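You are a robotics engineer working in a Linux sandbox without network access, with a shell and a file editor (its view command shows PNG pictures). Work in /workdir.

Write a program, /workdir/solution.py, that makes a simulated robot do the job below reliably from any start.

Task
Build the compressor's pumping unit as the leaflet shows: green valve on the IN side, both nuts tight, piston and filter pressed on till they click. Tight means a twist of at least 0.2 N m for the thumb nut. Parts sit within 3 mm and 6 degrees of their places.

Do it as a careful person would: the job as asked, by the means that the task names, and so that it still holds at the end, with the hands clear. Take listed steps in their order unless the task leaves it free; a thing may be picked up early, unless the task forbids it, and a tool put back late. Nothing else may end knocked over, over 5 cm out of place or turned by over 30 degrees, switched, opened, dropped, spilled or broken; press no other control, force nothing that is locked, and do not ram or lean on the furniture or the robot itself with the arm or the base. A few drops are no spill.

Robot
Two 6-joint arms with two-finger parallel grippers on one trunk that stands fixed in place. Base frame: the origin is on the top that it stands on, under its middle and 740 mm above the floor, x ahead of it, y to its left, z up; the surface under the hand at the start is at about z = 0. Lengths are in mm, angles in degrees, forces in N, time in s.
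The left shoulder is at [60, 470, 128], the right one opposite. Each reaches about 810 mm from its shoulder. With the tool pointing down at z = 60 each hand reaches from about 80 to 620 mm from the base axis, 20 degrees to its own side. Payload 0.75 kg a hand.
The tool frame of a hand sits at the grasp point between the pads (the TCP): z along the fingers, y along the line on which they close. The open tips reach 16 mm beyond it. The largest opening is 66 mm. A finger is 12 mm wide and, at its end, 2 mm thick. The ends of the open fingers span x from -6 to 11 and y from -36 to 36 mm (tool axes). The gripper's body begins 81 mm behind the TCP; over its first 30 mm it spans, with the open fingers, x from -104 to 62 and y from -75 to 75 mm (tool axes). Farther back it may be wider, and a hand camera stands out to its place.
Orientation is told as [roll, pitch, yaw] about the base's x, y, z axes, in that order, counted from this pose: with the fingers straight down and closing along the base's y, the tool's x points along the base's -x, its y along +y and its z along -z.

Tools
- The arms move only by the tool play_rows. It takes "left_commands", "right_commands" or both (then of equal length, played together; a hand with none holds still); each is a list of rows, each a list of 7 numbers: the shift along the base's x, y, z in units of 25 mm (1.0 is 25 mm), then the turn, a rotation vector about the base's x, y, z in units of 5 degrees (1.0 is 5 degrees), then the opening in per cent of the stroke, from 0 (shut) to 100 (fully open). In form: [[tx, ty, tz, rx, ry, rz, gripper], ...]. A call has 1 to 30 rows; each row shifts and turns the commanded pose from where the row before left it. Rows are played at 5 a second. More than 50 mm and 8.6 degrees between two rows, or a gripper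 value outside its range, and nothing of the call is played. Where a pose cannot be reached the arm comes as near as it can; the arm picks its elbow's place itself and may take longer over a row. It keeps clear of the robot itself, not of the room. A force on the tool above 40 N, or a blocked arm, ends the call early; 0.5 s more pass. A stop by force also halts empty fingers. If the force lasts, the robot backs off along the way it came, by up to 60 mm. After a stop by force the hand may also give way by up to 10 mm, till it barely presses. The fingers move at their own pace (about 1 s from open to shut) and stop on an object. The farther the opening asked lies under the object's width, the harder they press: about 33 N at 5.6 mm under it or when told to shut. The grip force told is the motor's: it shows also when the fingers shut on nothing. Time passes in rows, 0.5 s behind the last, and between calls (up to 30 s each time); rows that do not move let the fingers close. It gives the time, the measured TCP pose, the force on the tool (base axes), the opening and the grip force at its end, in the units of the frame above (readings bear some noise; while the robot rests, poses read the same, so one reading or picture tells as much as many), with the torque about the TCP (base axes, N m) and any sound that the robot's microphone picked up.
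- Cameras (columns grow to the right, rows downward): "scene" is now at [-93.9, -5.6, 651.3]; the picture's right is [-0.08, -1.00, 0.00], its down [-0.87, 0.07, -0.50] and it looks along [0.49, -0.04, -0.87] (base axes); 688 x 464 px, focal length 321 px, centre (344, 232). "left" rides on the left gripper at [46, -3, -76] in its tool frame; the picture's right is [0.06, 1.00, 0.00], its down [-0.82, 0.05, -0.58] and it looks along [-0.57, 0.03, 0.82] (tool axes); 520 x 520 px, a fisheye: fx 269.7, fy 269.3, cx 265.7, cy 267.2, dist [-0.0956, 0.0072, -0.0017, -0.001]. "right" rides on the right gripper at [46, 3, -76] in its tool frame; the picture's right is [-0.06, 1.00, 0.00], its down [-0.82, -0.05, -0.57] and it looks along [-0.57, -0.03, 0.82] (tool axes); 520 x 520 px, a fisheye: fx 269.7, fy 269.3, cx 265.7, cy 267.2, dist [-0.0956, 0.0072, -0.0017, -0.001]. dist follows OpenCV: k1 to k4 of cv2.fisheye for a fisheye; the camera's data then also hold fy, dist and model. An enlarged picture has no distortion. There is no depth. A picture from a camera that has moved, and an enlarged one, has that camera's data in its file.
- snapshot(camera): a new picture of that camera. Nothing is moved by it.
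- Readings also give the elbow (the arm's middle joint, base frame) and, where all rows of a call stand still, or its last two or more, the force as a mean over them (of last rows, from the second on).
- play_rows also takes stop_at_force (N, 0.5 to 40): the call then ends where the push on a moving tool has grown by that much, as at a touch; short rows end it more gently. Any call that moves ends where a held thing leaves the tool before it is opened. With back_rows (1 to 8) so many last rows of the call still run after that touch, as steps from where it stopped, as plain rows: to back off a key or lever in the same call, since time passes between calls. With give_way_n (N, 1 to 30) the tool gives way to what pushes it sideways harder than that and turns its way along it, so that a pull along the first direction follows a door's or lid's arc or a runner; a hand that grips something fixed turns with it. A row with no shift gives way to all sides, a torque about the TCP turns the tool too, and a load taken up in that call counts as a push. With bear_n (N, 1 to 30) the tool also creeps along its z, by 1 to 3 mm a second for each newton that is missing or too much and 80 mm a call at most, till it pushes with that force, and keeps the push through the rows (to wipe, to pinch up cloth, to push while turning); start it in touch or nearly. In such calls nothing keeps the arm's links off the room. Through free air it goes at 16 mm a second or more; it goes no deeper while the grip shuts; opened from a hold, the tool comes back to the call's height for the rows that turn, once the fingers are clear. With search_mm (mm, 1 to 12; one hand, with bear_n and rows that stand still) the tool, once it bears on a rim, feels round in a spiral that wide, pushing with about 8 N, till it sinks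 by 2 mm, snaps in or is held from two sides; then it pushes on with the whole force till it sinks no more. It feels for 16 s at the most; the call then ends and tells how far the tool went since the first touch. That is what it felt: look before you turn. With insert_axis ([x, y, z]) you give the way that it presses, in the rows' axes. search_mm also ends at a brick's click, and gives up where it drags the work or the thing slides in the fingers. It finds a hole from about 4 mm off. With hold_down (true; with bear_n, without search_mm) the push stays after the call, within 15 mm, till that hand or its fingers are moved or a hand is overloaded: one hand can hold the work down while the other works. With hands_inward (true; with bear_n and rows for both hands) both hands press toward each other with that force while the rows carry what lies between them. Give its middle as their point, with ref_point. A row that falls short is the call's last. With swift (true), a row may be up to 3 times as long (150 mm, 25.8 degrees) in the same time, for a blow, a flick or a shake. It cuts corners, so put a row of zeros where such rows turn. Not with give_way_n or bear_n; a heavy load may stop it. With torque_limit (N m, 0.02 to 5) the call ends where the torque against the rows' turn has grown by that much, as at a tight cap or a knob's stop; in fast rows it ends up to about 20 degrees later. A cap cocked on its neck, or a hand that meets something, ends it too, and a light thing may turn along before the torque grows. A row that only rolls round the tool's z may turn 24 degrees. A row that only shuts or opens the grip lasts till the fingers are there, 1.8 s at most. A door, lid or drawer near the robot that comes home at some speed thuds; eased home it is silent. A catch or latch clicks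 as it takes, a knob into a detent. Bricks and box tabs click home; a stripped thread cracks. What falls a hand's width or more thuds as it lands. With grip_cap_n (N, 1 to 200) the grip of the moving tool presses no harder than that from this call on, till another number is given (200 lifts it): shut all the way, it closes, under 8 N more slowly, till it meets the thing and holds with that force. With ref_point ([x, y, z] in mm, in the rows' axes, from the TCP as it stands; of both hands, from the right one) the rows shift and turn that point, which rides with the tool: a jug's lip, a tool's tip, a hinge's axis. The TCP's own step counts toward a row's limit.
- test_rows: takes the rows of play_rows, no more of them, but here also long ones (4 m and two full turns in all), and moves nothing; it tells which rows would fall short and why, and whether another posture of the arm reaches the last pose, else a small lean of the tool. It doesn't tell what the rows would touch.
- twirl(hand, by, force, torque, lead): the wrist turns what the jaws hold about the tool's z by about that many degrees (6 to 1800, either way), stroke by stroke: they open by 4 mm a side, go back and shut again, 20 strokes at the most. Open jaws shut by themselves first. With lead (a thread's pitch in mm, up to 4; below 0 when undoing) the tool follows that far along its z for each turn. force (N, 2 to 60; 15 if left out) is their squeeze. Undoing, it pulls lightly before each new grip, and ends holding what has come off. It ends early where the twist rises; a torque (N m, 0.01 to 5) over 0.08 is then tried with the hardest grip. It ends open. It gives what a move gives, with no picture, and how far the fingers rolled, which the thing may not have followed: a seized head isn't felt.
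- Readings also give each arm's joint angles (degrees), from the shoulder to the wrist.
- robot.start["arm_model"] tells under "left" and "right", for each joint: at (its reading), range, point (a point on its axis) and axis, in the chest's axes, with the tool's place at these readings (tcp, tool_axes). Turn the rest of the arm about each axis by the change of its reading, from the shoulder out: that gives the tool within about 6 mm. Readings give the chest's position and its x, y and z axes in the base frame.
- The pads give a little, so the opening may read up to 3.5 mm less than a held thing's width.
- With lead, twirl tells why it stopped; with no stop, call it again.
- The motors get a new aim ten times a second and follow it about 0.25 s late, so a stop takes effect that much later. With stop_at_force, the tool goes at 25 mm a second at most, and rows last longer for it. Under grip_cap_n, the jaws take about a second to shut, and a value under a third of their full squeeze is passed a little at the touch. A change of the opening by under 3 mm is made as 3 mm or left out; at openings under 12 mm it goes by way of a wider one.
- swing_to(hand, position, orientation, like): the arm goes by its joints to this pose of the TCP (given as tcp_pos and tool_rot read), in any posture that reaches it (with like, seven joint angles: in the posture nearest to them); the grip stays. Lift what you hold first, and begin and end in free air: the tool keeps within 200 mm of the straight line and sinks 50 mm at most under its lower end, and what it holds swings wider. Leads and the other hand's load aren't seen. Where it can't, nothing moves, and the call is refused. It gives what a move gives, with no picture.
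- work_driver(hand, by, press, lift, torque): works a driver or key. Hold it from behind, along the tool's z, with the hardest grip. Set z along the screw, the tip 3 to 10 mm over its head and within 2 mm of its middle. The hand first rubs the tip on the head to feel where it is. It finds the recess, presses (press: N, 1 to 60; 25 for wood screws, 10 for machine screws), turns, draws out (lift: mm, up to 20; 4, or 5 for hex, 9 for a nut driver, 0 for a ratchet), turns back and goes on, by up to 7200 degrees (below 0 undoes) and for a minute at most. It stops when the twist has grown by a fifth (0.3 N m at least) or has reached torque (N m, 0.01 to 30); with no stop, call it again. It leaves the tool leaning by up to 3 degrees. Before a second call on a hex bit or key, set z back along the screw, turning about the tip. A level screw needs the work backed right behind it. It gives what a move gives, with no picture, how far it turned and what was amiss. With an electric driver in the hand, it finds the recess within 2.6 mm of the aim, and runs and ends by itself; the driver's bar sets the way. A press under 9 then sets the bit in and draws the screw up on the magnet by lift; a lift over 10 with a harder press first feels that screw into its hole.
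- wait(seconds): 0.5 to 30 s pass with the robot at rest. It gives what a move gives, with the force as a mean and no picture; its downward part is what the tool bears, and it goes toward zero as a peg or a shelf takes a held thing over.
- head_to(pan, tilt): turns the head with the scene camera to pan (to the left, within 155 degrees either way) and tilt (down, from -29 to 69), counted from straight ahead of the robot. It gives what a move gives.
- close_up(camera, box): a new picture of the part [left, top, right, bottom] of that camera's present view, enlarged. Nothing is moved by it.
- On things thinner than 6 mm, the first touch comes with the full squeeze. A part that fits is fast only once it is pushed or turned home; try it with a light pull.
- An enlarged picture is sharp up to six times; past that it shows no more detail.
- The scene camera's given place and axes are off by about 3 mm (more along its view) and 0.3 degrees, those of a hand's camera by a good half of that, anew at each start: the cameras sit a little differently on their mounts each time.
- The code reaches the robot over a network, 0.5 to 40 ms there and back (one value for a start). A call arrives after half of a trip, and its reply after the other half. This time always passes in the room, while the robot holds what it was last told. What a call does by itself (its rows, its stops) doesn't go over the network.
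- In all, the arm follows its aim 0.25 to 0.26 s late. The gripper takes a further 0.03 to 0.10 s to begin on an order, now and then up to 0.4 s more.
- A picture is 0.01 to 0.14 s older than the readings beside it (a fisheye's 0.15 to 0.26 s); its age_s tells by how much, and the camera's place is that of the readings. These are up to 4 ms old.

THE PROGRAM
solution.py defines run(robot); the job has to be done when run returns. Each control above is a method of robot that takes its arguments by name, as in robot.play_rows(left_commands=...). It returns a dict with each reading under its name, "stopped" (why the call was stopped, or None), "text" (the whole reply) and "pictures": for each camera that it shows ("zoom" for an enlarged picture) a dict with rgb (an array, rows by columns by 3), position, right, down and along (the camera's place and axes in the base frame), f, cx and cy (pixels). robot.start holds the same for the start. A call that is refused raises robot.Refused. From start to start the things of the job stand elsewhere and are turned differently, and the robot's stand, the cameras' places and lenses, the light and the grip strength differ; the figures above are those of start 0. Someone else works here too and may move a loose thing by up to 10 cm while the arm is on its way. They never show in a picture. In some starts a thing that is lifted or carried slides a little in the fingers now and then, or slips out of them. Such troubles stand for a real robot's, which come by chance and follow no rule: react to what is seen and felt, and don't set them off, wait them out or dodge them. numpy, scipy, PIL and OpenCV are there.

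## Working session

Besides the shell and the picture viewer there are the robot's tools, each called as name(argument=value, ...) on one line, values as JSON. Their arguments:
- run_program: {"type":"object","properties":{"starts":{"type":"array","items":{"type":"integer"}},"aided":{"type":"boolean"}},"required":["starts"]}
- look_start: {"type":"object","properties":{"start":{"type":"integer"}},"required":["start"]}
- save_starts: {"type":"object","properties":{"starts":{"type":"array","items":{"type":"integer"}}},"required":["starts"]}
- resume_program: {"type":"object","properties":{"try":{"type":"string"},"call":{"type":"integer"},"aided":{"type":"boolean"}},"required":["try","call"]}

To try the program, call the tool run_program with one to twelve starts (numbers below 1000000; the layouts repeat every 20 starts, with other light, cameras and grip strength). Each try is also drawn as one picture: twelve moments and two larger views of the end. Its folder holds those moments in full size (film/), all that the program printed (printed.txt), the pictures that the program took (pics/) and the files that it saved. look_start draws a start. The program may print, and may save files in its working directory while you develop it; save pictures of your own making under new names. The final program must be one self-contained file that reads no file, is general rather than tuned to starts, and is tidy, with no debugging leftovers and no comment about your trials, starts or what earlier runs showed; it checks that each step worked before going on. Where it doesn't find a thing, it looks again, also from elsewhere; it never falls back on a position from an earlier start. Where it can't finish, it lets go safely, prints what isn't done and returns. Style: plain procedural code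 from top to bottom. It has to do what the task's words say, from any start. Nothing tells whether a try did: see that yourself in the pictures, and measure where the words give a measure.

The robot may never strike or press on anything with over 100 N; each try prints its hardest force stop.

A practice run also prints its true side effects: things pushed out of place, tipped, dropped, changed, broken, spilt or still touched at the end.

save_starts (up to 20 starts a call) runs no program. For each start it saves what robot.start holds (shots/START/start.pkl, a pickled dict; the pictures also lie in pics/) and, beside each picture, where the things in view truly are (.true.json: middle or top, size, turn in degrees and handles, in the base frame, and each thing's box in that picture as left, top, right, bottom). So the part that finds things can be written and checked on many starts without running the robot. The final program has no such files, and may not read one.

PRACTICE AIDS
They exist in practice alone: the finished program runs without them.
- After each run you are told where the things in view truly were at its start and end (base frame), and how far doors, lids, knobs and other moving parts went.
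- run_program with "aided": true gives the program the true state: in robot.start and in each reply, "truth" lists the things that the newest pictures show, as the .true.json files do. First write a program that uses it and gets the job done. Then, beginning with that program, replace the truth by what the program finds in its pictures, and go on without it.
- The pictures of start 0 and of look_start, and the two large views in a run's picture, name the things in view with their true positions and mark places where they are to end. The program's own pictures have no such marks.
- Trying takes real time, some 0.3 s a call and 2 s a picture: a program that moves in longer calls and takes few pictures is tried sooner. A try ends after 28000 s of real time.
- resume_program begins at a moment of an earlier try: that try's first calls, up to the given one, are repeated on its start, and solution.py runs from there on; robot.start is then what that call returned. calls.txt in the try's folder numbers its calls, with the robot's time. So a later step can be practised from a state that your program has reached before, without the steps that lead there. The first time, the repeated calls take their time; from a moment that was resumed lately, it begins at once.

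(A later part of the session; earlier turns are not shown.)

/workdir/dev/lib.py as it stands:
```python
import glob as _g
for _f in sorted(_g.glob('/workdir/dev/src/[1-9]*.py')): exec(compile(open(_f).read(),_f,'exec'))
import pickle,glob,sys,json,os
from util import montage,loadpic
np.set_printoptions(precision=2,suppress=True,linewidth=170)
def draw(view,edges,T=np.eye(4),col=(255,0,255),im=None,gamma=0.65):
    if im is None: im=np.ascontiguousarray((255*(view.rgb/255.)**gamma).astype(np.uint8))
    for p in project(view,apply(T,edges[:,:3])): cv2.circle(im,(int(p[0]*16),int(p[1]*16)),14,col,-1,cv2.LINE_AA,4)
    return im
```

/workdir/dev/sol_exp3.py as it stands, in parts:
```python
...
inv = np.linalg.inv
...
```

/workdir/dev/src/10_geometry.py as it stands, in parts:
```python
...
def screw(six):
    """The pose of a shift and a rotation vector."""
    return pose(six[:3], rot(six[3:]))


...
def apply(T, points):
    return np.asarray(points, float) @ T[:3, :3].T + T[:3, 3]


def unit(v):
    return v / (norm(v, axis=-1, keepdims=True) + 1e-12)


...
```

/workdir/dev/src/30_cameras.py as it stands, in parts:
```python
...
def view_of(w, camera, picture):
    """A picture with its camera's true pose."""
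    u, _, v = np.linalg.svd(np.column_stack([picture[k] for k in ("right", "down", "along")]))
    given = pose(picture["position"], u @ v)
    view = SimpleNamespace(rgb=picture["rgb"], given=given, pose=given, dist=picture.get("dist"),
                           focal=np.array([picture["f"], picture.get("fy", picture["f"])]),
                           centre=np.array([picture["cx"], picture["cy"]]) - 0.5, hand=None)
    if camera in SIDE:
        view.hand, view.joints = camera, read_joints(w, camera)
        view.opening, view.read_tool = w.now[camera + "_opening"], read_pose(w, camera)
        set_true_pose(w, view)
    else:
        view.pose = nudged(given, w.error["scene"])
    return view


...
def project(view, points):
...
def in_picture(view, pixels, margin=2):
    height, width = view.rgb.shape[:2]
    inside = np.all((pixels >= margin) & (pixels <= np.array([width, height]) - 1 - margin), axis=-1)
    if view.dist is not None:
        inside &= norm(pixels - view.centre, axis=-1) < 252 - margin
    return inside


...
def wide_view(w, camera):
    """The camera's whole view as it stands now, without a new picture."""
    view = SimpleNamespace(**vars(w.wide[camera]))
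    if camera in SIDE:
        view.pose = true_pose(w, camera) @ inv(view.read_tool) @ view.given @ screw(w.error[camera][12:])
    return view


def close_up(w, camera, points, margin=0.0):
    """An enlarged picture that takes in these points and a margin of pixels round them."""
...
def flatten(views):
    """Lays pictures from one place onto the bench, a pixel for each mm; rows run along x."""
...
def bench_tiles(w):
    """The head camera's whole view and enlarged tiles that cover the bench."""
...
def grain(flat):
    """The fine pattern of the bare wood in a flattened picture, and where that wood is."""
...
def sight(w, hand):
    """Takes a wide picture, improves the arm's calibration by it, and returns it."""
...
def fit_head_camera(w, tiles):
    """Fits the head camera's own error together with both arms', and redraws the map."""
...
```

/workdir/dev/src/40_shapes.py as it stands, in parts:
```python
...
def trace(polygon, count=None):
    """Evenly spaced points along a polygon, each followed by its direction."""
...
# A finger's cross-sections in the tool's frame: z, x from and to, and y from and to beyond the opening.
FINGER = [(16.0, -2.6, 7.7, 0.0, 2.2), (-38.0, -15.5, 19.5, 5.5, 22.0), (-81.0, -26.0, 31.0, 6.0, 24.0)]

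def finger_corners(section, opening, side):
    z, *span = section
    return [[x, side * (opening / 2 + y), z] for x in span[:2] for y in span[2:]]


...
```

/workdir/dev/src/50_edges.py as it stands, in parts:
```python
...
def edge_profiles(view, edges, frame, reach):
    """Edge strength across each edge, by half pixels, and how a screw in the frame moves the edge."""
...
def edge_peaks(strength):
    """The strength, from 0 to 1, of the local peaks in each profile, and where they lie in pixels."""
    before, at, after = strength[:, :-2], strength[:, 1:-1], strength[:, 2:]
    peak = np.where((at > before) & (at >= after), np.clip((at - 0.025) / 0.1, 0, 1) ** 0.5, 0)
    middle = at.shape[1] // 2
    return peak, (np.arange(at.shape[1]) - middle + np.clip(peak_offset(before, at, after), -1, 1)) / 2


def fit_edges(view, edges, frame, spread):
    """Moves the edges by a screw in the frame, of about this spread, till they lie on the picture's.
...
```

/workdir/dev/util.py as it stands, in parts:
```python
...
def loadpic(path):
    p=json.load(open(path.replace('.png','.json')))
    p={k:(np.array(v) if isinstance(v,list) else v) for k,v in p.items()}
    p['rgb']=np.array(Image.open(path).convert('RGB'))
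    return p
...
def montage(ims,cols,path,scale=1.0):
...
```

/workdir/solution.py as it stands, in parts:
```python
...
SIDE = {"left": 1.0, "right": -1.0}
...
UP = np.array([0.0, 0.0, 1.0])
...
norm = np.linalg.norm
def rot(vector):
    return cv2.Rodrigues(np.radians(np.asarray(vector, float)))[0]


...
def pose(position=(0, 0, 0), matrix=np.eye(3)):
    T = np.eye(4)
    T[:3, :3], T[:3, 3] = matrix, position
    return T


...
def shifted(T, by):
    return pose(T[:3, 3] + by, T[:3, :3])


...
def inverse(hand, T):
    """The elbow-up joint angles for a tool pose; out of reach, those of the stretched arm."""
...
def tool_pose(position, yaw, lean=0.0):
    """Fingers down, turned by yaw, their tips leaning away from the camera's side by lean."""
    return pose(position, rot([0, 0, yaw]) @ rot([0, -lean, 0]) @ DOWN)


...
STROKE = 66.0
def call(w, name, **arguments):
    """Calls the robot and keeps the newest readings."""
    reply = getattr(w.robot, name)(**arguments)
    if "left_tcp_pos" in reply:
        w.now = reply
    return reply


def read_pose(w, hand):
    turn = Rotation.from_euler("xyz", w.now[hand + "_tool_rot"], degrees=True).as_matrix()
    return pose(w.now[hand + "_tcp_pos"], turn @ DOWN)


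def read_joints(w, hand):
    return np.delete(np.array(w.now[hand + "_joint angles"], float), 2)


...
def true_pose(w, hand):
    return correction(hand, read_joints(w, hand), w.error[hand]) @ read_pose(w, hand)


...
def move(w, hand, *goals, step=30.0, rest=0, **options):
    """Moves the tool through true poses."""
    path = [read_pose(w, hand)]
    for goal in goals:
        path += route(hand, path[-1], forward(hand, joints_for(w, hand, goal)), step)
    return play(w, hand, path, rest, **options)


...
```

View /tmp/a.png

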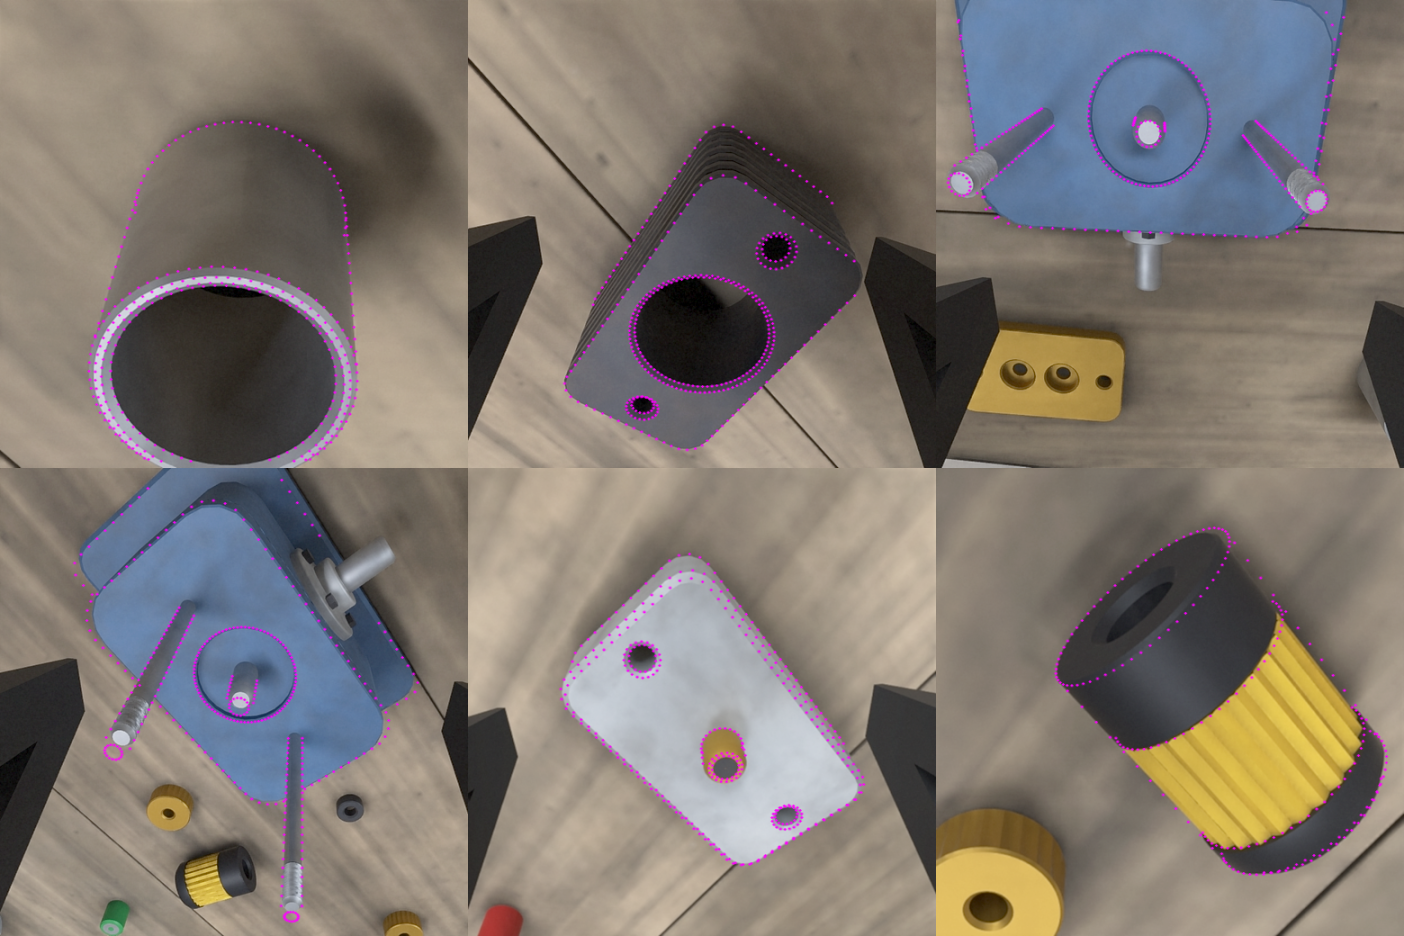

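```bash
cd /workdir; cat > dev/bundle.py <<'E'
from lib import *
def bundle(views,make,x0,sig,gates=(6,4,3,2,1.5,1.2,1.2),verbose=True):
    """make(x,k) -> (edges all, mask or None) for view k"""
    x=np.array(x0,float); sig=np.array(sig,float)
    for gate in gates:
        H=np.diag(sig**-2.); g=-(x-x0)/sig**2; qs=[]
        for k,v in enumerate(views):
            e,m=make(x,k,True); e=e[m]
            st,_=edge_profiles(v,e,np.eye(4),int(3*gate)+2); peak,where=edge_peaks(st)
            pull=peak*np.exp(-.5*(where/gate)**2); b=pull.argmax(1); r=np.arange(len(e)); wt,miss=pull[r,b],where[r,b]
            px=project(v,e[:,:3]); al=unit(project(v,e[:,:3]+.1*e[:,3:])-px); ac=al[:,::-1]*[1,-1]
            J=np.column_stack([((project(v,make(x+d*0.02,k,False)[0][m][:,:3])-px)*ac).sum(1)/0.02 for d in np.eye(len(x))])
            N=J.T*wt/(2*gate)**2; H+=N@J; g+=N@miss; qs.append(np.mean(wt>.25))
        x=x+np.linalg.solve(H,g)
    return x,np.sqrt(np.diag(inv(H))),np.array(qs)
E
cat > /tmp/t.py <<'E'
import sys; sys.path.insert(0,'/workdir/dev')
from bundle import *
V,err,flat=pickle.load(open('runs/009_start0/log.pkl','rb'))
views=[]
for i in (0,1,2,20,21,22):
    v=V[i][2]; v.pose=inv(v.read_tool)@v.given@screw(err[v.hand][12:]); views.append(v)
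def fing(p,op):
    xf,xn,y0,th,bx,fx,fy=p; out=[]
    for s in(-1,1):
        P=np.array([[xn+30*fx,th+30*fy,-14],[xn,th,16],[xn,0,16],[xf,0,16],[xf+30*bx,3,-14]]); P[:,1]=s*(P[:,1]+y0+op/2)
        out+=[trace(P[0:2],25),trace(P[2:4],14),trace(P[3:5],25)]
    return np.vstack(out)
def make(x,k,vis):
    e=fing(np.r_[x[0],7.7,x[1:6]],views[k].opening); t=x[6:12] if k<3 else x[12:18]
    e=np.hstack([apply(screw(t),e[:,:3]),e[:,3:]]); return e,in_picture(views[k],project(views[k],e[:,:3]),6)
x,s,q=bundle(views,make,[-2.6,0,2.2,-.24,.23,.37]+[0,0,2.4,0,0,0]+[0,0,.5,0,0,0],[1,1,.3,.1,.1,.1]+[2,2,2,.2,.2,.2]*2)
print(x,s,q)
p=np.r_[x[0],7.7,x[1:6]]; pickle.dump(p,open('/tmp/fing.pkl','wb'))
montage([draw(views[k],make(x,k,1)[0]) for k in (0,5)],2,'/tmp/a.png')
# absolute placement from the hand-eye fits
cam={'006_start0':([1.85,.04,-1.3,-.07,.04,0],[-1.77,1.26,3.06,-.2,.02,.04]),'006_start3':([.76,-.08,.17,.05,.16,.1],[-.29,.51,-.48,-.05,.08,.05]),'006_start8':([.65,.25,-3.24,-.23,.08,.03],[.23,-1.01,4.66,-.12,.15,.13])}
for d,E in cam.items():
    D=pickle.load(open(f'runs/{d}/loc.pkl','rb'))
    for h,ce in zip(('left','right'),E):
        o=[]
        for hh,r,Tt,Tn,n,e,T0,T,f in [a for a in D if a[0]==h][:8]:
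            pic=loadpic(f); v=SimpleNamespace(rgb=pic['rgb'],dist=pic['dist'],focal=np.array([pic['f'],pic['fy']]),centre=np.array([pic['cx'],pic['cy']])-.5,pose=inv(Tt)@T0@screw(np.array(ce)))
            M,q=fit_edges(v,fing(p,66.1),np.eye(4),[1.5,1.5,2,0,0,0]); o.append(np.r_[M[:3,3],q])
        print(d,h,np.median(o,0),np.std(o,0))
E
python3 /tmp/t.py
```

```text
[-2.16 -0.02  2.14 -0.36  0.24  0.32  0.13 -0.4   2.25 -0.15  0.01 -0.15  1.04  0.89 -1.87 -0.08  0.01 -0.38] [0.2  0.06 0.28 0.01 0.01 0.04 0.15 0.05 0.27 0.13 0.18 0.11 0.14 0.05 0.26 0.13 0.18 0.1 ] [1. 1. 1. 1. 1. 1.]
006_start0 left [ 0.42 -0.21 -0.51  0.99] [0.37 0.11 0.31 0.03]
006_start0 right [ 0.47  1.28 -1.25  1.  ] [0.49 0.5  0.09 0.01]
006_start3 left [ 0.12 -0.01 -1.09  1.  ] [0.32 0.23 0.18 0.01]
006_start3 right [ 0.78  1.21 -1.56  1.  ] [0.27 0.52 0.13 0.01]
006_start8 left [1.03 0.95 0.24 1.  ] [0.21 0.31 0.12 0.01]
006_start8 right [ 0.33  0.38 -0.72  1.  ] [0.3  0.5  0.1  0.02]
```

```bash
cd /workdir/dev; python3 - <<'E'
s=open('src/30_cameras.py').read()
s=s.replace('''        view.hand, view.joints = camera, read_joints(w, camera)
        view.opening, view.read_tool = w.now[camera + "_opening"], read_pose(w, camera)
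''','''        view.hand, view.joints, view.opening = camera, read_joints(w, camera), w.now[camera + "_opening"]
        w.camera_on_tool.setdefault(camera, inv(read_pose(w, camera)) @ given)
        view.read_tool = given @ inv(w.camera_on_tool[camera])
''')
s=s.replace("view.pose = true_pose(w, camera) @ inv(view.read_tool) @ view.given @ screw(w.error[camera][12:])","view.pose = true_pose(w, camera) @ w.camera_on_tool[camera] @ screw(w.error[camera][12:])")
open('src/30_cameras.py','w').write(s)
s=open('src/40_shapes.py').read()
s=s.replace("FINGER = [(16.0, -2.6, 7.7, 0.0, 2.2), (-38.0, -15.5, 19.5, 5.5, 22.0), (-81.0, -26.0, 31.0, 6.0, 24.0)]","FINGER = [(16.0, -1.8, 8.1, 0.0, 2.15), (-38.0, -21.2, 21.1, 5.4, 19.4), (-81.0, -26.0, 31.0, 6.0, 24.0)]")
open('src/40_shapes.py','w').write(s)
E
cat > src/55_calibrate.py <<'E'
# ---------------------------------------------------------------- calibration

TOUR = [((280, 330, 200), 0, 0), ((290, 150, 230), -90, 20), ((170, 210, 200), -150, 0),
        ((230, 70, 230), -60, -10), ((250, 260, 130), 20, 0)]


def park_pose(hand):
    return tool_pose([260, 470 * SIDE[hand], 290], 0)


def measure_mount(w, hand):
    """Finds the camera's place on the hand from the outline of the open fingers."""
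    edges = []
    for side in (-1, 1):
        tip, root = (np.array(finger_corners(section, w.now[hand + "_opening"], side)) for section in FINGER[:2])
        upper = tip + 0.55 * (root - tip)
        edges += [trace([upper[3], tip[3]], 25), trace([tip[2], tip[0]], 14), trace([tip[0], upper[0]], 25)]
    edges = np.vstack(edges)
    view = close_up(w, hand, apply(true_pose(w, hand), edges[edges[:, 2] > 2, :3]), 8)
    view.pose = inv(view.tool) @ view.pose
    motion, share = fit_edges(view, edges[in_picture(view, project(view, edges[:, :3]), 6)], np.eye(4),
                              [2, 2, 3, 0, 0, 0])
    if share > 0.85:
        w.mount[hand] = w.error[hand][12:15] - motion[:3, 3] @ view.pose[:3, :3]


def calibrate(w):
    """Maps the bench, then has each hand look at it from several postures. Returns the map's tiles."""
    for hand in SIDE:
        move(w, hand, park_pose(hand))
    call(w, "head_to", pan=0, tilt=62)
    tiles = bench_tiles(w)
    w.grain = grain(flatten(tiles))
    for hand, s in SIDE.items():
        for (x, y, z), yaw, lean in TOUR:
            move(w, hand, tool_pose([x, s * y, z], s * yaw, lean), rest=2)
            sight(w, hand)
            if hand not in w.mount and len(w.sightings[hand]) >= 3:
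                measure_mount(w, hand)
        move(w, hand, shifted(true_pose(w, hand), 100 * UP), park_pose(hand))
    fit_head_camera(w, tiles)
    return tiles


def new_world(robot):
    w = SimpleNamespace(robot=robot, now=robot.start, opening={hand: STROKE for hand in SIDE},
                        error={"left": np.zeros(18), "right": np.zeros(18), "scene": np.zeros(6)},
                        sightings={hand: [] for hand in SIDE}, mount={}, camera_on_tool={}, wide={})
    for camera, picture in robot.start["pictures"].items():
        w.wide[camera] = view_of(w, camera, picture)
    return w


E
cat > exp4.py <<'E'
import pickle
def run(robot):
    np.set_printoptions(precision=2,suppress=True,linewidth=160)
    w=new_world(robot); V=[]
    truth={t['name']:t for t in robot.start['truth']}
    tiles=calibrate(w); print(w.mount,w.error)
    def via(h,T):
        C=true_pose(w,h); z=max(C[2,3],T[2,3],215)
        move(w,h,shifted(C,UP*(z-C[2,3])),shifted(T,UP*(z-T[2,3]+10)),T,rest=2)
    for h in SIDE:
        s=SIDE[h]
        names=['cylinder liner','finned cylinder','piston','valve plate','pump crankcase'] if s>0 else ['cylinder head','intake filter']
        for n in names:
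            t=truth[n]; c=np.array(t['centre']); top=t['foot_top_z'][1]
            rad=max(t['size'][:2])*0.55+2 if n!='intake filter' else 28
            box=np.array([[c[0]+rad*np.cos(a),c[1]+rad*np.sin(a),z] for a in np.arange(8)*np.pi/4 for z in (0,top)])
            views=((0,20),(-70,0),(-130,70),(40,70))
            if n=='pump crankcase':
                views=((0,20),(-90,10),(-130,70),(-40,110),(20,90)); box=[[c[0]-10+a,c[1]+b,zz] for a,b,zz in [(i*50,j*75,0) for i in(-1,1) for j in(-1,1)]+[(0,38,165),(0,-38,165)]]
            for k,(yaw,back) in enumerate(views):
                d=rot([0,0,yaw*s])@[1,0,0]
                T=tool_pose(np.r_[c[:2],max(top+35,80)]-d*(back-20),yaw*s,0)
                if inverse(h,T)[2]<25 or (n!='pump crankcase' and norm(T[:2,3]-truth['pump crankcase']['centre'][:2])<150): print('skip',n,yaw); continue
                if k==0: via(h,T)
                else: move(w,h,T,rest=2)
                wide=sight(w,h)
                z=close_up(w,h,box); V.append((n,h,z,wide,w.sightings[h][-1].found if w.sightings[h][-1].view is wide else None))
        via(h,park_pose(h))
    pickle.dump((V,w.error,tiles,truth),open('log.pkl','wb'))
E
cat src/[1-9]*.py exp4.py > ../solution.py; cd ..; python3 -c "
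import sys; sys.path.insert(0,'dev')
from lib import *
p=loadpic('runs/002_start0/pics/002_scene.png'); R=np.column_stack([p['right'],p['down'],p['along']])
def un(u,v,z):
    d=R@[(u-344)/p['f'],(v-232)/p['f'],1]; return p['position']+d*(z-p['position'][2])/d[2]
for u,v,z in ((199,22,265),(385,26,265),(223,152,0),(376,157,0)): print(un(u,v,z))
print(un(338,357,0),un(335,460,300),un(335,460,400))
"
```

```text
[686.28 250.59 265.  ]
[ 635.77 -157.12  265.  ]
[554.79 270.5    0.  ]
[ 501.81 -142.41    0.  ]
[ 3.77 -2.35  0.  ] [-127.75    5.34  300.  ] [-118.11    2.22  400.  ]
```

run_program(starts=[2], aided=true)

```text
start 2: the program ran to its end; ended at 154 s after 111 calls; force stops 0; side effects: none; picture: runs/010_start2/film.png
truly, at the start (base frame, mm): cylinder liner middle [488.0, 392.0, 25.0], turned -88.0 degrees; finned cylinder middle [390.0, 205.0, 23.0], turned -82.0 degrees; valve plate middle [153.0, 148.0, 5.0], turned 59.0 degrees; inlet valve middle [413.0, -306.0, 10.0], turned -2.0 degrees; outlet valve middle [193.0, -193.0, 10.0], turned 13.0 degrees; cylinder head middle [83.0, -112.0, 18.0], turned -165.0 degrees; black spacer middle [108.0, -285.0, 4.0], turned -126.0 degrees; black spacer middle [352.0, -62.0, 4.0], turned -128.0 degrees; piston middle [185.0, 313.0, 14.0], turned -134.0 degrees; thumb nut middle [433.0, -79.0, 7.0], turned 150.0 degrees; thumb nut middle [334.0, -200.0, 7.0], turned 130.0 degrees; intake filter middle [94.0, 28.0, 15.0], turned 36.0 degrees; pump crankcase middle [280.0, 80.0, 81.0], turned -90.0 degrees; leaflet middle [574.0, -41.0, 133.0], turned -87.0 degrees
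truly, at the end (base frame, mm): cylinder liner middle [488.0, 392.0, 25.0], turned -88.0 degrees; finned cylinder middle [390.0, 205.0, 23.0], turned -82.0 degrees; valve plate middle [153.0, 148.0, 5.0], turned 59.0 degrees; inlet valve middle [413.0, -306.0, 10.0], turned -2.0 degrees; outlet valve middle [193.0, -193.0, 10.0], turned 13.0 degrees; cylinder head middle [83.0, -112.0, 18.0], turned -165.0 degrees; black spacer middle [108.0, -285.0, 4.0], turned -126.0 degrees; black spacer middle [352.0, -62.0, 4.0], turned -128.0 degrees; piston middle [185.0, 313.0, 14.0], turned -134.0 degrees; thumb nut middle [433.0, -79.0, 7.0], turned 150.0 degrees; thumb nut middle [334.0, -200.0, 7.0], turned 130.0 degrees; intake filter middle [94.0, 28.0, 15.0], turned 36.0 degrees; pressure gauge middle [240.0, 723.0, 43.0], turned -90.0 degrees; regulator bonnet middle [355.0, 720.0, 32.0], turned -90.0 degrees; wooden stand middle [240.0, 775.0, 11.0], turned -90.0 degrees; blue coupler middle [240.0, 827.0, 34.0], turned -90.0 degrees
{'left': array([0.15, 0.36, 1.58]), 'right': array([-0.34,  0.9 ,  0.13])} {'left': array([-1.3 ,  0.04,  0.13,  1.3 ,  1.38,  0.06,  3.95,  0.04,  1.44, -0.04,  0.02, -0.42,  0.15,  0.35,  1.58, -0.07,  0.14, -0.23]), 'right': array([-0.13,  0.14,  0.14,  1.51, -2.29, -0.02, -1.92, -0.42,  0.93,  0.  , -0.16, -0.26, -0.34,  0.91,  0.14, -0.08,  0.12, -0.19]), 'scene': array([-1.05,  0.21, -0.48, -0.03, -0.19,  0.24])}
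skip finned cylinder 40
skip valve plate 0
skip valve plate -70
skip valve plate -130
```

```bash
cd /workdir; ls; ls dev dev/src runs; wc -l dev/src/*
```

```text
dev
pics
runs
shots
solution.py
start0
dev:
base0.py
bundle.py
exp1.py
exp2.py
exp3.py
exp4.py
fitkin.py
fitkin2.py
lib.py
meas.py
sol_exp3.py
src
tex.py
util.py

dev/src:
10_geometry.py
20_arm.py
30_cameras.py
40_shapes.py
50_edges.py
55_calibrate.py

runs:
002_start0
003_start0
004_start0
004_start3
005_start0
005_start3
006_start0
006_start3
006_start8
007_start0
008_start0
009_start0
010_start2
   91 dev/src/10_geometry.py
   82 dev/src/20_arm.py
  228 dev/src/30_cameras.py
  119 dev/src/40_shapes.py
   87 dev/src/50_edges.py
   53 dev/src/55_calibrate.py
  660 total
```

```bash
cd /workdir; cat dev/src/10_geometry.py dev/src/20_arm.py dev/src/30_cameras.py
```

```text
from types import SimpleNamespace

import cv2
import numpy as np
from scipy.ndimage import gaussian_filter1d
from scipy.optimize import least_squares
from scipy.spatial import ConvexHull
from scipy.spatial.transform import Rotation

# ---------------------------------------------------------------- poses and kinematics
# Lengths are in mm, angles in degrees; a pose is a 4 x 4 matrix.

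SIDE = {"left": 1.0, "right": -1.0}
DOWN = np.diag([-1.0, 1.0, -1.0])
UP = np.array([0.0, 0.0, 1.0])
ELBOW_OFFSET, LINK, WRIST_TO_TCP = 59.55, 300.0, 199.7
inv = np.linalg.inv
norm = np.linalg.norm


def rot(vector):
    return cv2.Rodrigues(np.radians(np.asarray(vector, float)))[0]


def rotvec(matrix):
    return np.degrees(Rotation.from_matrix(matrix).as_rotvec())


def pose(position=(0, 0, 0), matrix=np.eye(3)):
    T = np.eye(4)
    T[:3, :3], T[:3, 3] = matrix, position
    return T


def screw(six):
    """The pose of a shift and a rotation vector."""
    return pose(six[:3], rot(six[3:]))


def shifted(T, by):
    return pose(T[:3, 3] + by, T[:3, :3])


def apply(T, points):
    return np.asarray(points, float) @ T[:3, :3].T + T[:3, 3]


def unit(v):
    return v / (norm(v, axis=-1, keepdims=True) + 1e-12)


def angle_between(a, b):
    return np.degrees(np.arctan2(norm(np.cross(a, b)), np.dot(a, b)))


def shoulder(hand):
    return np.array([60.0, 470.0 * SIDE[hand], 128.0])


def forward(hand, q):
    """The tool's pose at six joint angles."""
    s = SIDE[hand]
    R = rot([0, 0, -s * q[0]]) @ rot([0, q[1], 0])
    p = shoulder(hand) + R @ [ELBOW_OFFSET, 0, LINK]
    R = R @ rot([0, q[2], 0])
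    p = p + R @ [0, 0, LINK]
    R = R @ rot([0, 0, -s * q[3]]) @ rot([0, q[4], 0]) @ rot([0, 0, -s * q[5]])
    return pose(p + R @ [0, 0, WRIST_TO_TCP], R)


def inverse(hand, T):
    """The elbow-up joint angles for a tool pose; out of reach, those of the stretched arm."""
    s = SIDE[hand]
    wrist = T[:3, 3] - WRIST_TO_TCP * T[:3, 2] - shoulder(hand)
    upper, d = np.hypot(ELBOW_OFFSET, LINK), norm(wrist)
    azimuth = np.degrees(np.arctan2(wrist[1], wrist[0]))
    slope = np.degrees(np.arctan2(np.hypot(*wrist[:2]), wrist[2]))
    a = np.degrees(np.arccos(min(1, (upper ** 2 + d * d - LINK ** 2) / (2 * upper * d))))
    b = np.degrees(np.arccos(min(1, (LINK ** 2 + d * d - upper ** 2) / (2 * LINK * d))))
    q2 = slope - a - np.degrees(np.arctan2(ELBOW_OFFSET, LINK))
    M = (rot([0, 0, azimuth]) @ rot([0, slope + b, 0])).T @ T[:3, :3]
    q4, q5, q6 = np.degrees([np.arctan2(M[1, 2], M[0, 2]), np.arccos(np.clip(M[2, 2], -1, 1)),
                             np.arctan2(M[2, 1], -M[2, 0])])
    return np.array([-s * azimuth, q2, slope + b - q2, -s * q4, q5, -s * q6])


def tool_pose(position, yaw, lean=0.0):
    """Fingers down, turned by yaw, their tips leaning away from the camera's side by lean."""
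    return pose(position, rot([0, 0, yaw]) @ rot([0, -lean, 0]) @ DOWN)


# ---------------------------------------------------------------- arms
# The readings come from the motors. w.error[hand] holds what makes them true: six joint
# offsets, the pose of the arm's foot, and the pose of the camera on its mount.

STROKE = 66.0


def call(w, name, **arguments):
    """Calls the robot and keeps the newest readings."""
    reply = getattr(w.robot, name)(**arguments)
    if "left_tcp_pos" in reply:
        w.now = reply
    return reply


def read_pose(w, hand):
    turn = Rotation.from_euler("xyz", w.now[hand + "_tool_rot"], degrees=True).as_matrix()
    return pose(w.now[hand + "_tcp_pos"], turn @ DOWN)


def read_joints(w, hand):
    return np.delete(np.array(w.now[hand + "_joint angles"], float), 2)


def correction(hand, q, error):
    """What carries a pose that was read at the joint angles q into the true one."""
    return screw(error[6:12]) @ forward(hand, q + error[:6]) @ inv(forward(hand, q))


def true_pose(w, hand):
    return correction(hand, read_joints(w, hand), w.error[hand]) @ read_pose(w, hand)


def joints_for(w, hand, T):
    """The joint readings at which the tool truly has the pose T."""
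    return inverse(hand, inv(screw(w.error[hand][6:12])) @ T) - w.error[hand][:6]


def route(hand, start, goal, step=30.0):
    """Poses from start to goal on an arc round the shoulder, each within a row's limit of the last."""
    qa, qb = inverse(hand, start), inverse(hand, goal)
    a, b = start[:3, 3] - shoulder(hand), goal[:3, 3] - shoulder(hand)
    polar = np.array([[np.hypot(*v[:2]), np.arctan2(v[1], v[0]), v[2]] for v in (a, b)])

    def at(t):
        r, azimuth, z = polar[0] + t * (polar[1] - polar[0])
        position = shoulder(hand) + [r * np.cos(azimuth), r * np.sin(azimuth), z]
        return pose(position, forward(hand, qa + t * (qb - qa))[:3, :3])

    probe = [at(t) for t in np.linspace(0, 1, 9)]
    rate = max(max(norm(B[:3, 3] - A[:3, 3]) / step, norm(rotvec(B[:3, :3] @ A[:3, :3].T)) / 7.5)
               for A, B in zip(probe, probe[1:]))
    rows = max(1, int(np.ceil(8 * rate - 0.01)))
    return [at(k / rows) for k in range(1, rows)] + [goal]


def play(w, hand, path, rest=0, **options):
    """Plays the steps between the poses of a path, then rows that stand still. Returns the reply."""
    grip = 100.0 * w.opening[hand] / STROKE
    rows = [[*(B[:3, 3] - A[:3, 3]) / 25, *rotvec(B[:3, :3] @ A[:3, :3].T) / 5, grip]
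            for A, B in zip(path, path[1:])]
    rows = [[float(v) for v in row] for row in rows + [[0, 0, 0, 0, 0, 0, grip]] * rest]
    for first in range(0, len(rows), 30):
        reply = call(w, "play_rows", **{hand + "_commands": rows[first:first + 30]}, **options)
        if reply["stopped"]:
            break
    return reply


def move(w, hand, *goals, step=30.0, rest=0, **options):
    """Moves the tool through true poses."""
    path = [read_pose(w, hand)]
    for goal in goals:
        path += route(hand, path[-1], forward(hand, joints_for(w, hand, goal)), step)
    return play(w, hand, path, rest, **options)


def set_opening(w, hand, width, **options):
    w.opening[hand] = float(np.clip(width, 0, STROKE))
    return play(w, hand, [], rest=1, **options)


# ---------------------------------------------------------------- cameras

MAP_CORNER, MAP_SIZE = np.array([-130, -620]), (740, 1240)


def view_of(w, camera, picture):
    """A picture with its camera's true pose."""
    u, _, v = np.linalg.svd(np.column_stack([picture[k] for k in ("right", "down", "along")]))
    given = pose(picture["position"], u @ v)
    view = SimpleNamespace(rgb=picture["rgb"], given=given, pose=given, dist=picture.get("dist"),
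                           focal=np.array([picture["f"], picture.get("fy", picture["f"])]),
                           centre=np.array([picture["cx"], picture["cy"]]) - 0.5, hand=None)
    if camera in SIDE:
        view.hand, view.joints, view.opening = camera, read_joints(w, camera), w.now[camera + "_opening"]
        w.camera_on_tool.setdefault(camera, inv(read_pose(w, camera)) @ given)
        view.read_tool = given @ inv(w.camera_on_tool[camera])
        set_true_pose(w, view)
    else:
        view.pose = nudged(given, w.error["scene"])
    return view


def set_true_pose(w, view):
    error = w.error[view.hand]
    fix = correction(view.hand, view.joints, error)
    view.pose, view.tool = fix @ view.given @ screw(error[12:]), fix @ view.read_tool


def project(view, points):
    p = (np.asarray(points, float) - view.pose[:3, 3]) @ view.pose[:3, :3]
    if view.dist is None:
        return view.centre + view.focal * p[..., :2] / np.maximum(p[..., 2:], 1e-3)
    r = norm(p[..., :2], axis=-1, keepdims=True) + 1e-9
    theta = np.arctan2(r, p[..., 2:])
    bent = theta * np.polyval([*view.dist[::-1], 1], np.minimum(theta, 1.3) ** 2)
    return view.centre + view.focal * p[..., :2] * bent / r


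def in_picture(view, pixels, margin=2):
    height, width = view.rgb.shape[:2]
    inside = np.all((pixels >= margin) & (pixels <= np.array([width, height]) - 1 - margin), axis=-1)
    if view.dist is not None:
        inside &= norm(pixels - view.centre, axis=-1) < 252 - margin
    return inside


def snapshot(w, camera):
    w.wide[camera] = view_of(w, camera, call(w, "snapshot", camera=camera)["pictures"][camera])
    return w.wide[camera]


def wide_view(w, camera):
    """The camera's whole view as it stands now, without a new picture."""
    view = SimpleNamespace(**vars(w.wide[camera]))
    if camera in SIDE:
        view.pose = true_pose(w, camera) @ w.camera_on_tool[camera] @ screw(w.error[camera][12:])
    return view


def close_up(w, camera, points, margin=0.0):
    """An enlarged picture that takes in these points and a margin of pixels round them."""
    view = wide_view(w, camera)
    pixels, size = project(view, points), np.array(view.rgb.shape[1::-1])
    if camera in SIDE:
        offset = pixels - view.centre
        pixels = view.centre + unit(offset) * np.minimum(norm(offset, axis=1, keepdims=True), 200)
    low = np.clip(pixels.min(0) - margin, 0, size - 20)
    high = np.clip(pixels.max(0) + margin, low + 20, size)
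    reply = call(w, "close_up", camera=camera, box=[int(v) for v in (*low, *high)])
    return view_of(w, camera, reply["pictures"]["zoom"])


def flatten(views):
    """Lays pictures from one place onto the bench, a pixel for each mm; rows run along x."""
    x, y = np.meshgrid(*(MAP_CORNER[k] + np.arange(MAP_SIZE[k]) for k in (0, 1)), indexing="ij")
    grid = np.dstack([x, y, 0 * x])
    rgb, seen = np.zeros((*MAP_SIZE, 3), np.uint8), np.zeros(MAP_SIZE, bool)
    for view in views:
        pixels = project(view, grid).astype(np.float32)
        inside = in_picture(view, pixels)
        rgb[inside] = cv2.remap(view.rgb, pixels, None, cv2.INTER_LINEAR)[inside]
        seen |= inside
    eye = views[0].pose[:3, 3]
    if views[0].hand:
        seen &= np.hypot(x - eye[0], y - eye[1]) < 1.3 * eye[2]
    return SimpleNamespace(rgb=rgb, seen=seen, eye=eye)


def bench_tiles(w):
    """The head camera's whole view and enlarged tiles that cover the bench."""
    view = snapshot(w, "scene")
    outline = project(view, [[x, y, 0] for x in (-70, 570) for y in (-520, 520)])
    size = np.array(view.rgb.shape[1::-1])
    low, high = np.maximum(outline.min(0), 0), np.minimum(outline.max(0), size)
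    tile = (high - low) / [3, 2]
    tiles = [view]
    for cell in np.ndindex(3, 2):
        box = [*np.maximum(low + tile * cell - 3, 0), *np.minimum(low + tile * cell + tile + 3, size)]
        reply = call(w, "close_up", camera="scene", box=[int(v) for v in box])
        tiles.append(view_of(w, "scene", reply["pictures"]["zoom"]))
    return tiles


# ---------------------------------------------------------------- calibration on the wood's grain

ERROR_SPREAD = np.array([2, 0.7, 0.7, 3, 2, 3] + [4, 4, 4, 0.4, 0.4, 0.5] + [1.5, 1.5, 3, 0.2, 0.2, 0.2])


def blur(image, sigma):
    return cv2.GaussianBlur(image, (0, 0), sigma)


def tones(rgb):
    """Log brightness, redness against blue, and greenness against both."""
    r, g, b = np.moveaxis(np.log(rgb.astype(np.float32) + 4), -1, 0)
    return np.dstack([(r + g + b) / 3, r - b, g - (r + b) / 2])


def wood_tone(tone, seen):
    light = seen & (tone[..., 0] > np.median(tone[seen, 0]) - 0.5)
    return np.median(tone[light], axis=0)


def grain(flat):
    """The fine pattern of the bare wood in a flattened picture, and where that wood is."""
    tone = tones(flat.rgb)
    off = blur(tone, 1.5) - wood_tone(tone, flat.seen)
    wood = flat.seen & (off[..., 0] > -0.8) & (abs(off[..., 1]) < 0.2) & (abs(off[..., 2]) < 0.08)
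    wood = cv2.erode(wood.astype(np.uint8), np.ones((7, 7))).astype(np.float32)
    fine, coarse = (blur(tone[..., 0] * wood, s) / (blur(wood, s) + 1e-3) for s in (1.5, 6))
    return np.clip(fine - coarse, -0.08, 0.08) * wood, wood


def grain_matches(w, view, reach):
    """Pairs of bench points: where a patch seems to lie in the view, and where it lies on the map."""
    (pattern, wood), (known, known_wood) = grain(flatten([view])), w.grain
    half, pairs = 28, []
    for i in range(half + reach, MAP_SIZE[0] - half - reach, 20):
        for j in range(half + reach, MAP_SIZE[1] - half - reach, 20):
            patch = np.s_[i - half:i + half + 1, j - half:j + half + 1]
            if wood[patch].mean() < 0.6 or known_wood[patch].mean() < 0.6:
                continue
            area = known[i - half - reach:i + half + reach + 1, j - half - reach:j + half + reach + 1]
            score = cv2.matchTemplate(area, pattern[patch], cv2.TM_CCOEFF_NORMED)
            a, b = np.unravel_index(score.argmax(), score.shape)
            if score[a, b] > 0.4 and 0 < min(a, b) and max(a, b) < 2 * reach:
                shift = [a + peak_offset(*score[a - 1:a + 2, b]), b + peak_offset(*score[a, b - 1:b + 2])]
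                pairs.append([[i, j], np.add([i, j], shift) - reach])
    return np.array(pairs, float).reshape(-1, 2, 2) + MAP_CORNER


def peak_offset(before, at, after):
    return 0.5 * (before - after) / np.minimum(before - 2 * at + after, -1e-9)


def bench_points(eye, points, nudge):
    """Where the rays from an eye to points on the bench land after a nudge of its pose."""
    rays, origin = (points - eye) @ rot(nudge[3:]).T, eye + nudge[:3]
    return (origin - rays * origin[2] / rays[:, 2:])[:, :2]


def nudged(T, nudge):
    return pose(T[:3, 3] + nudge[:3], rot(nudge[3:]) @ T[:3, :3])


def locate_camera(w, view, reaches):
    """A sighting: a hand camera's pose by the grain, and how it hangs on the head camera's. Or None."""
    moved = SimpleNamespace(**vars(view))
    for reach in reaches:
        pairs = grain_matches(w, moved, reach)
        if len(pairs) < 15:
            return None
        eye, points = moved.pose[:3, 3], np.column_stack([pairs[:, 0], np.zeros(len(pairs))])

        def misses(nudge):
            return ((bench_points(eye, points, nudge) - pairs[:, 1]) * [1, 0.5]).ravel()

        fit = least_squares(misses, np.zeros(6), loss="soft_l1")
        fit = least_squares(misses, fit.x, loss="cauchy", f_scale=1.0 if reach > 10 else 0.3)
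        moved.pose = nudged(moved.pose, fit.x)
    if np.median(abs(fit.fun)) > 0.4:
        return None
    own, head = (np.column_stack([(bench_points(e, points, 0.01 * k) - points[:, :2]).ravel() for k in np.eye(6)])
                 for e in (eye, w.wide["scene"].pose[:3, 3]))
    return SimpleNamespace(view=view, found=moved.pose, by_head=np.linalg.lstsq(own, head)[0])


def error_misses(w, hand, error, head_nudge=np.zeros(6), newest=1.0):
    """How badly a set of errors explains an arm's sightings, in standard deviations."""
    out = [error / ERROR_SPREAD]
    for sighting in w.sightings[hand]:
        T = correction(hand, sighting.view.joints, error) @ sighting.view.given @ screw(error[12:])
        miss = np.r_[T[:3, 3] - sighting.found[:3, 3], rotvec(T[:3, :3] @ sighting.found[:3, :3].T)]
        weight = newest if sighting is w.sightings[hand][-1] else 1.0
        out.append(weight * (miss - sighting.by_head @ head_nudge) / np.repeat([0.35, 0.08], 3))
    if hand in w.mount:
        out.append((error[12:15] - w.mount[hand]) / 0.02)
    return np.concatenate(out)


def sight(w, hand):
    """Takes a wide picture, improves the arm's calibration by it, and returns it."""
    view = snapshot(w, hand)
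    sighting = locate_camera(w, view, (36, 6, 3) if len(w.sightings[hand]) < 4 else (8, 3))
    if sighting:
        w.sightings[hand].append(sighting)
        w.error[hand] = least_squares(lambda error: error_misses(w, hand, error, newest=2.0), w.error[hand],
                                      loss="soft_l1", f_scale=3, max_nfev=8).x
        set_true_pose(w, view)
    return view


def fit_head_camera(w, tiles):
    """Fits the head camera's own error together with both arms', and redraws the map."""
    def misses(x):
        return np.r_[error_misses(w, "left", x[:18], x[36:]), error_misses(w, "right", x[18:36], x[36:]),
                     x[36:] / np.repeat([3.0, 0.3], 3)]

    x = least_squares(misses, np.r_[w.error["left"], w.error["right"], np.zeros(6)], loss="soft_l1",
                      f_scale=3, max_nfev=10).x
    w.error.update(left=x[:18], right=x[18:36], scene=x[36:])
    for sighting in w.sightings["left"] + w.sightings["right"]:
        sighting.found = nudged(sighting.found, sighting.by_head @ x[36:])
    for tile in tiles:
        tile.pose = nudged(tile.given, x[36:])
    w.grain = grain(flatten(tiles))
```

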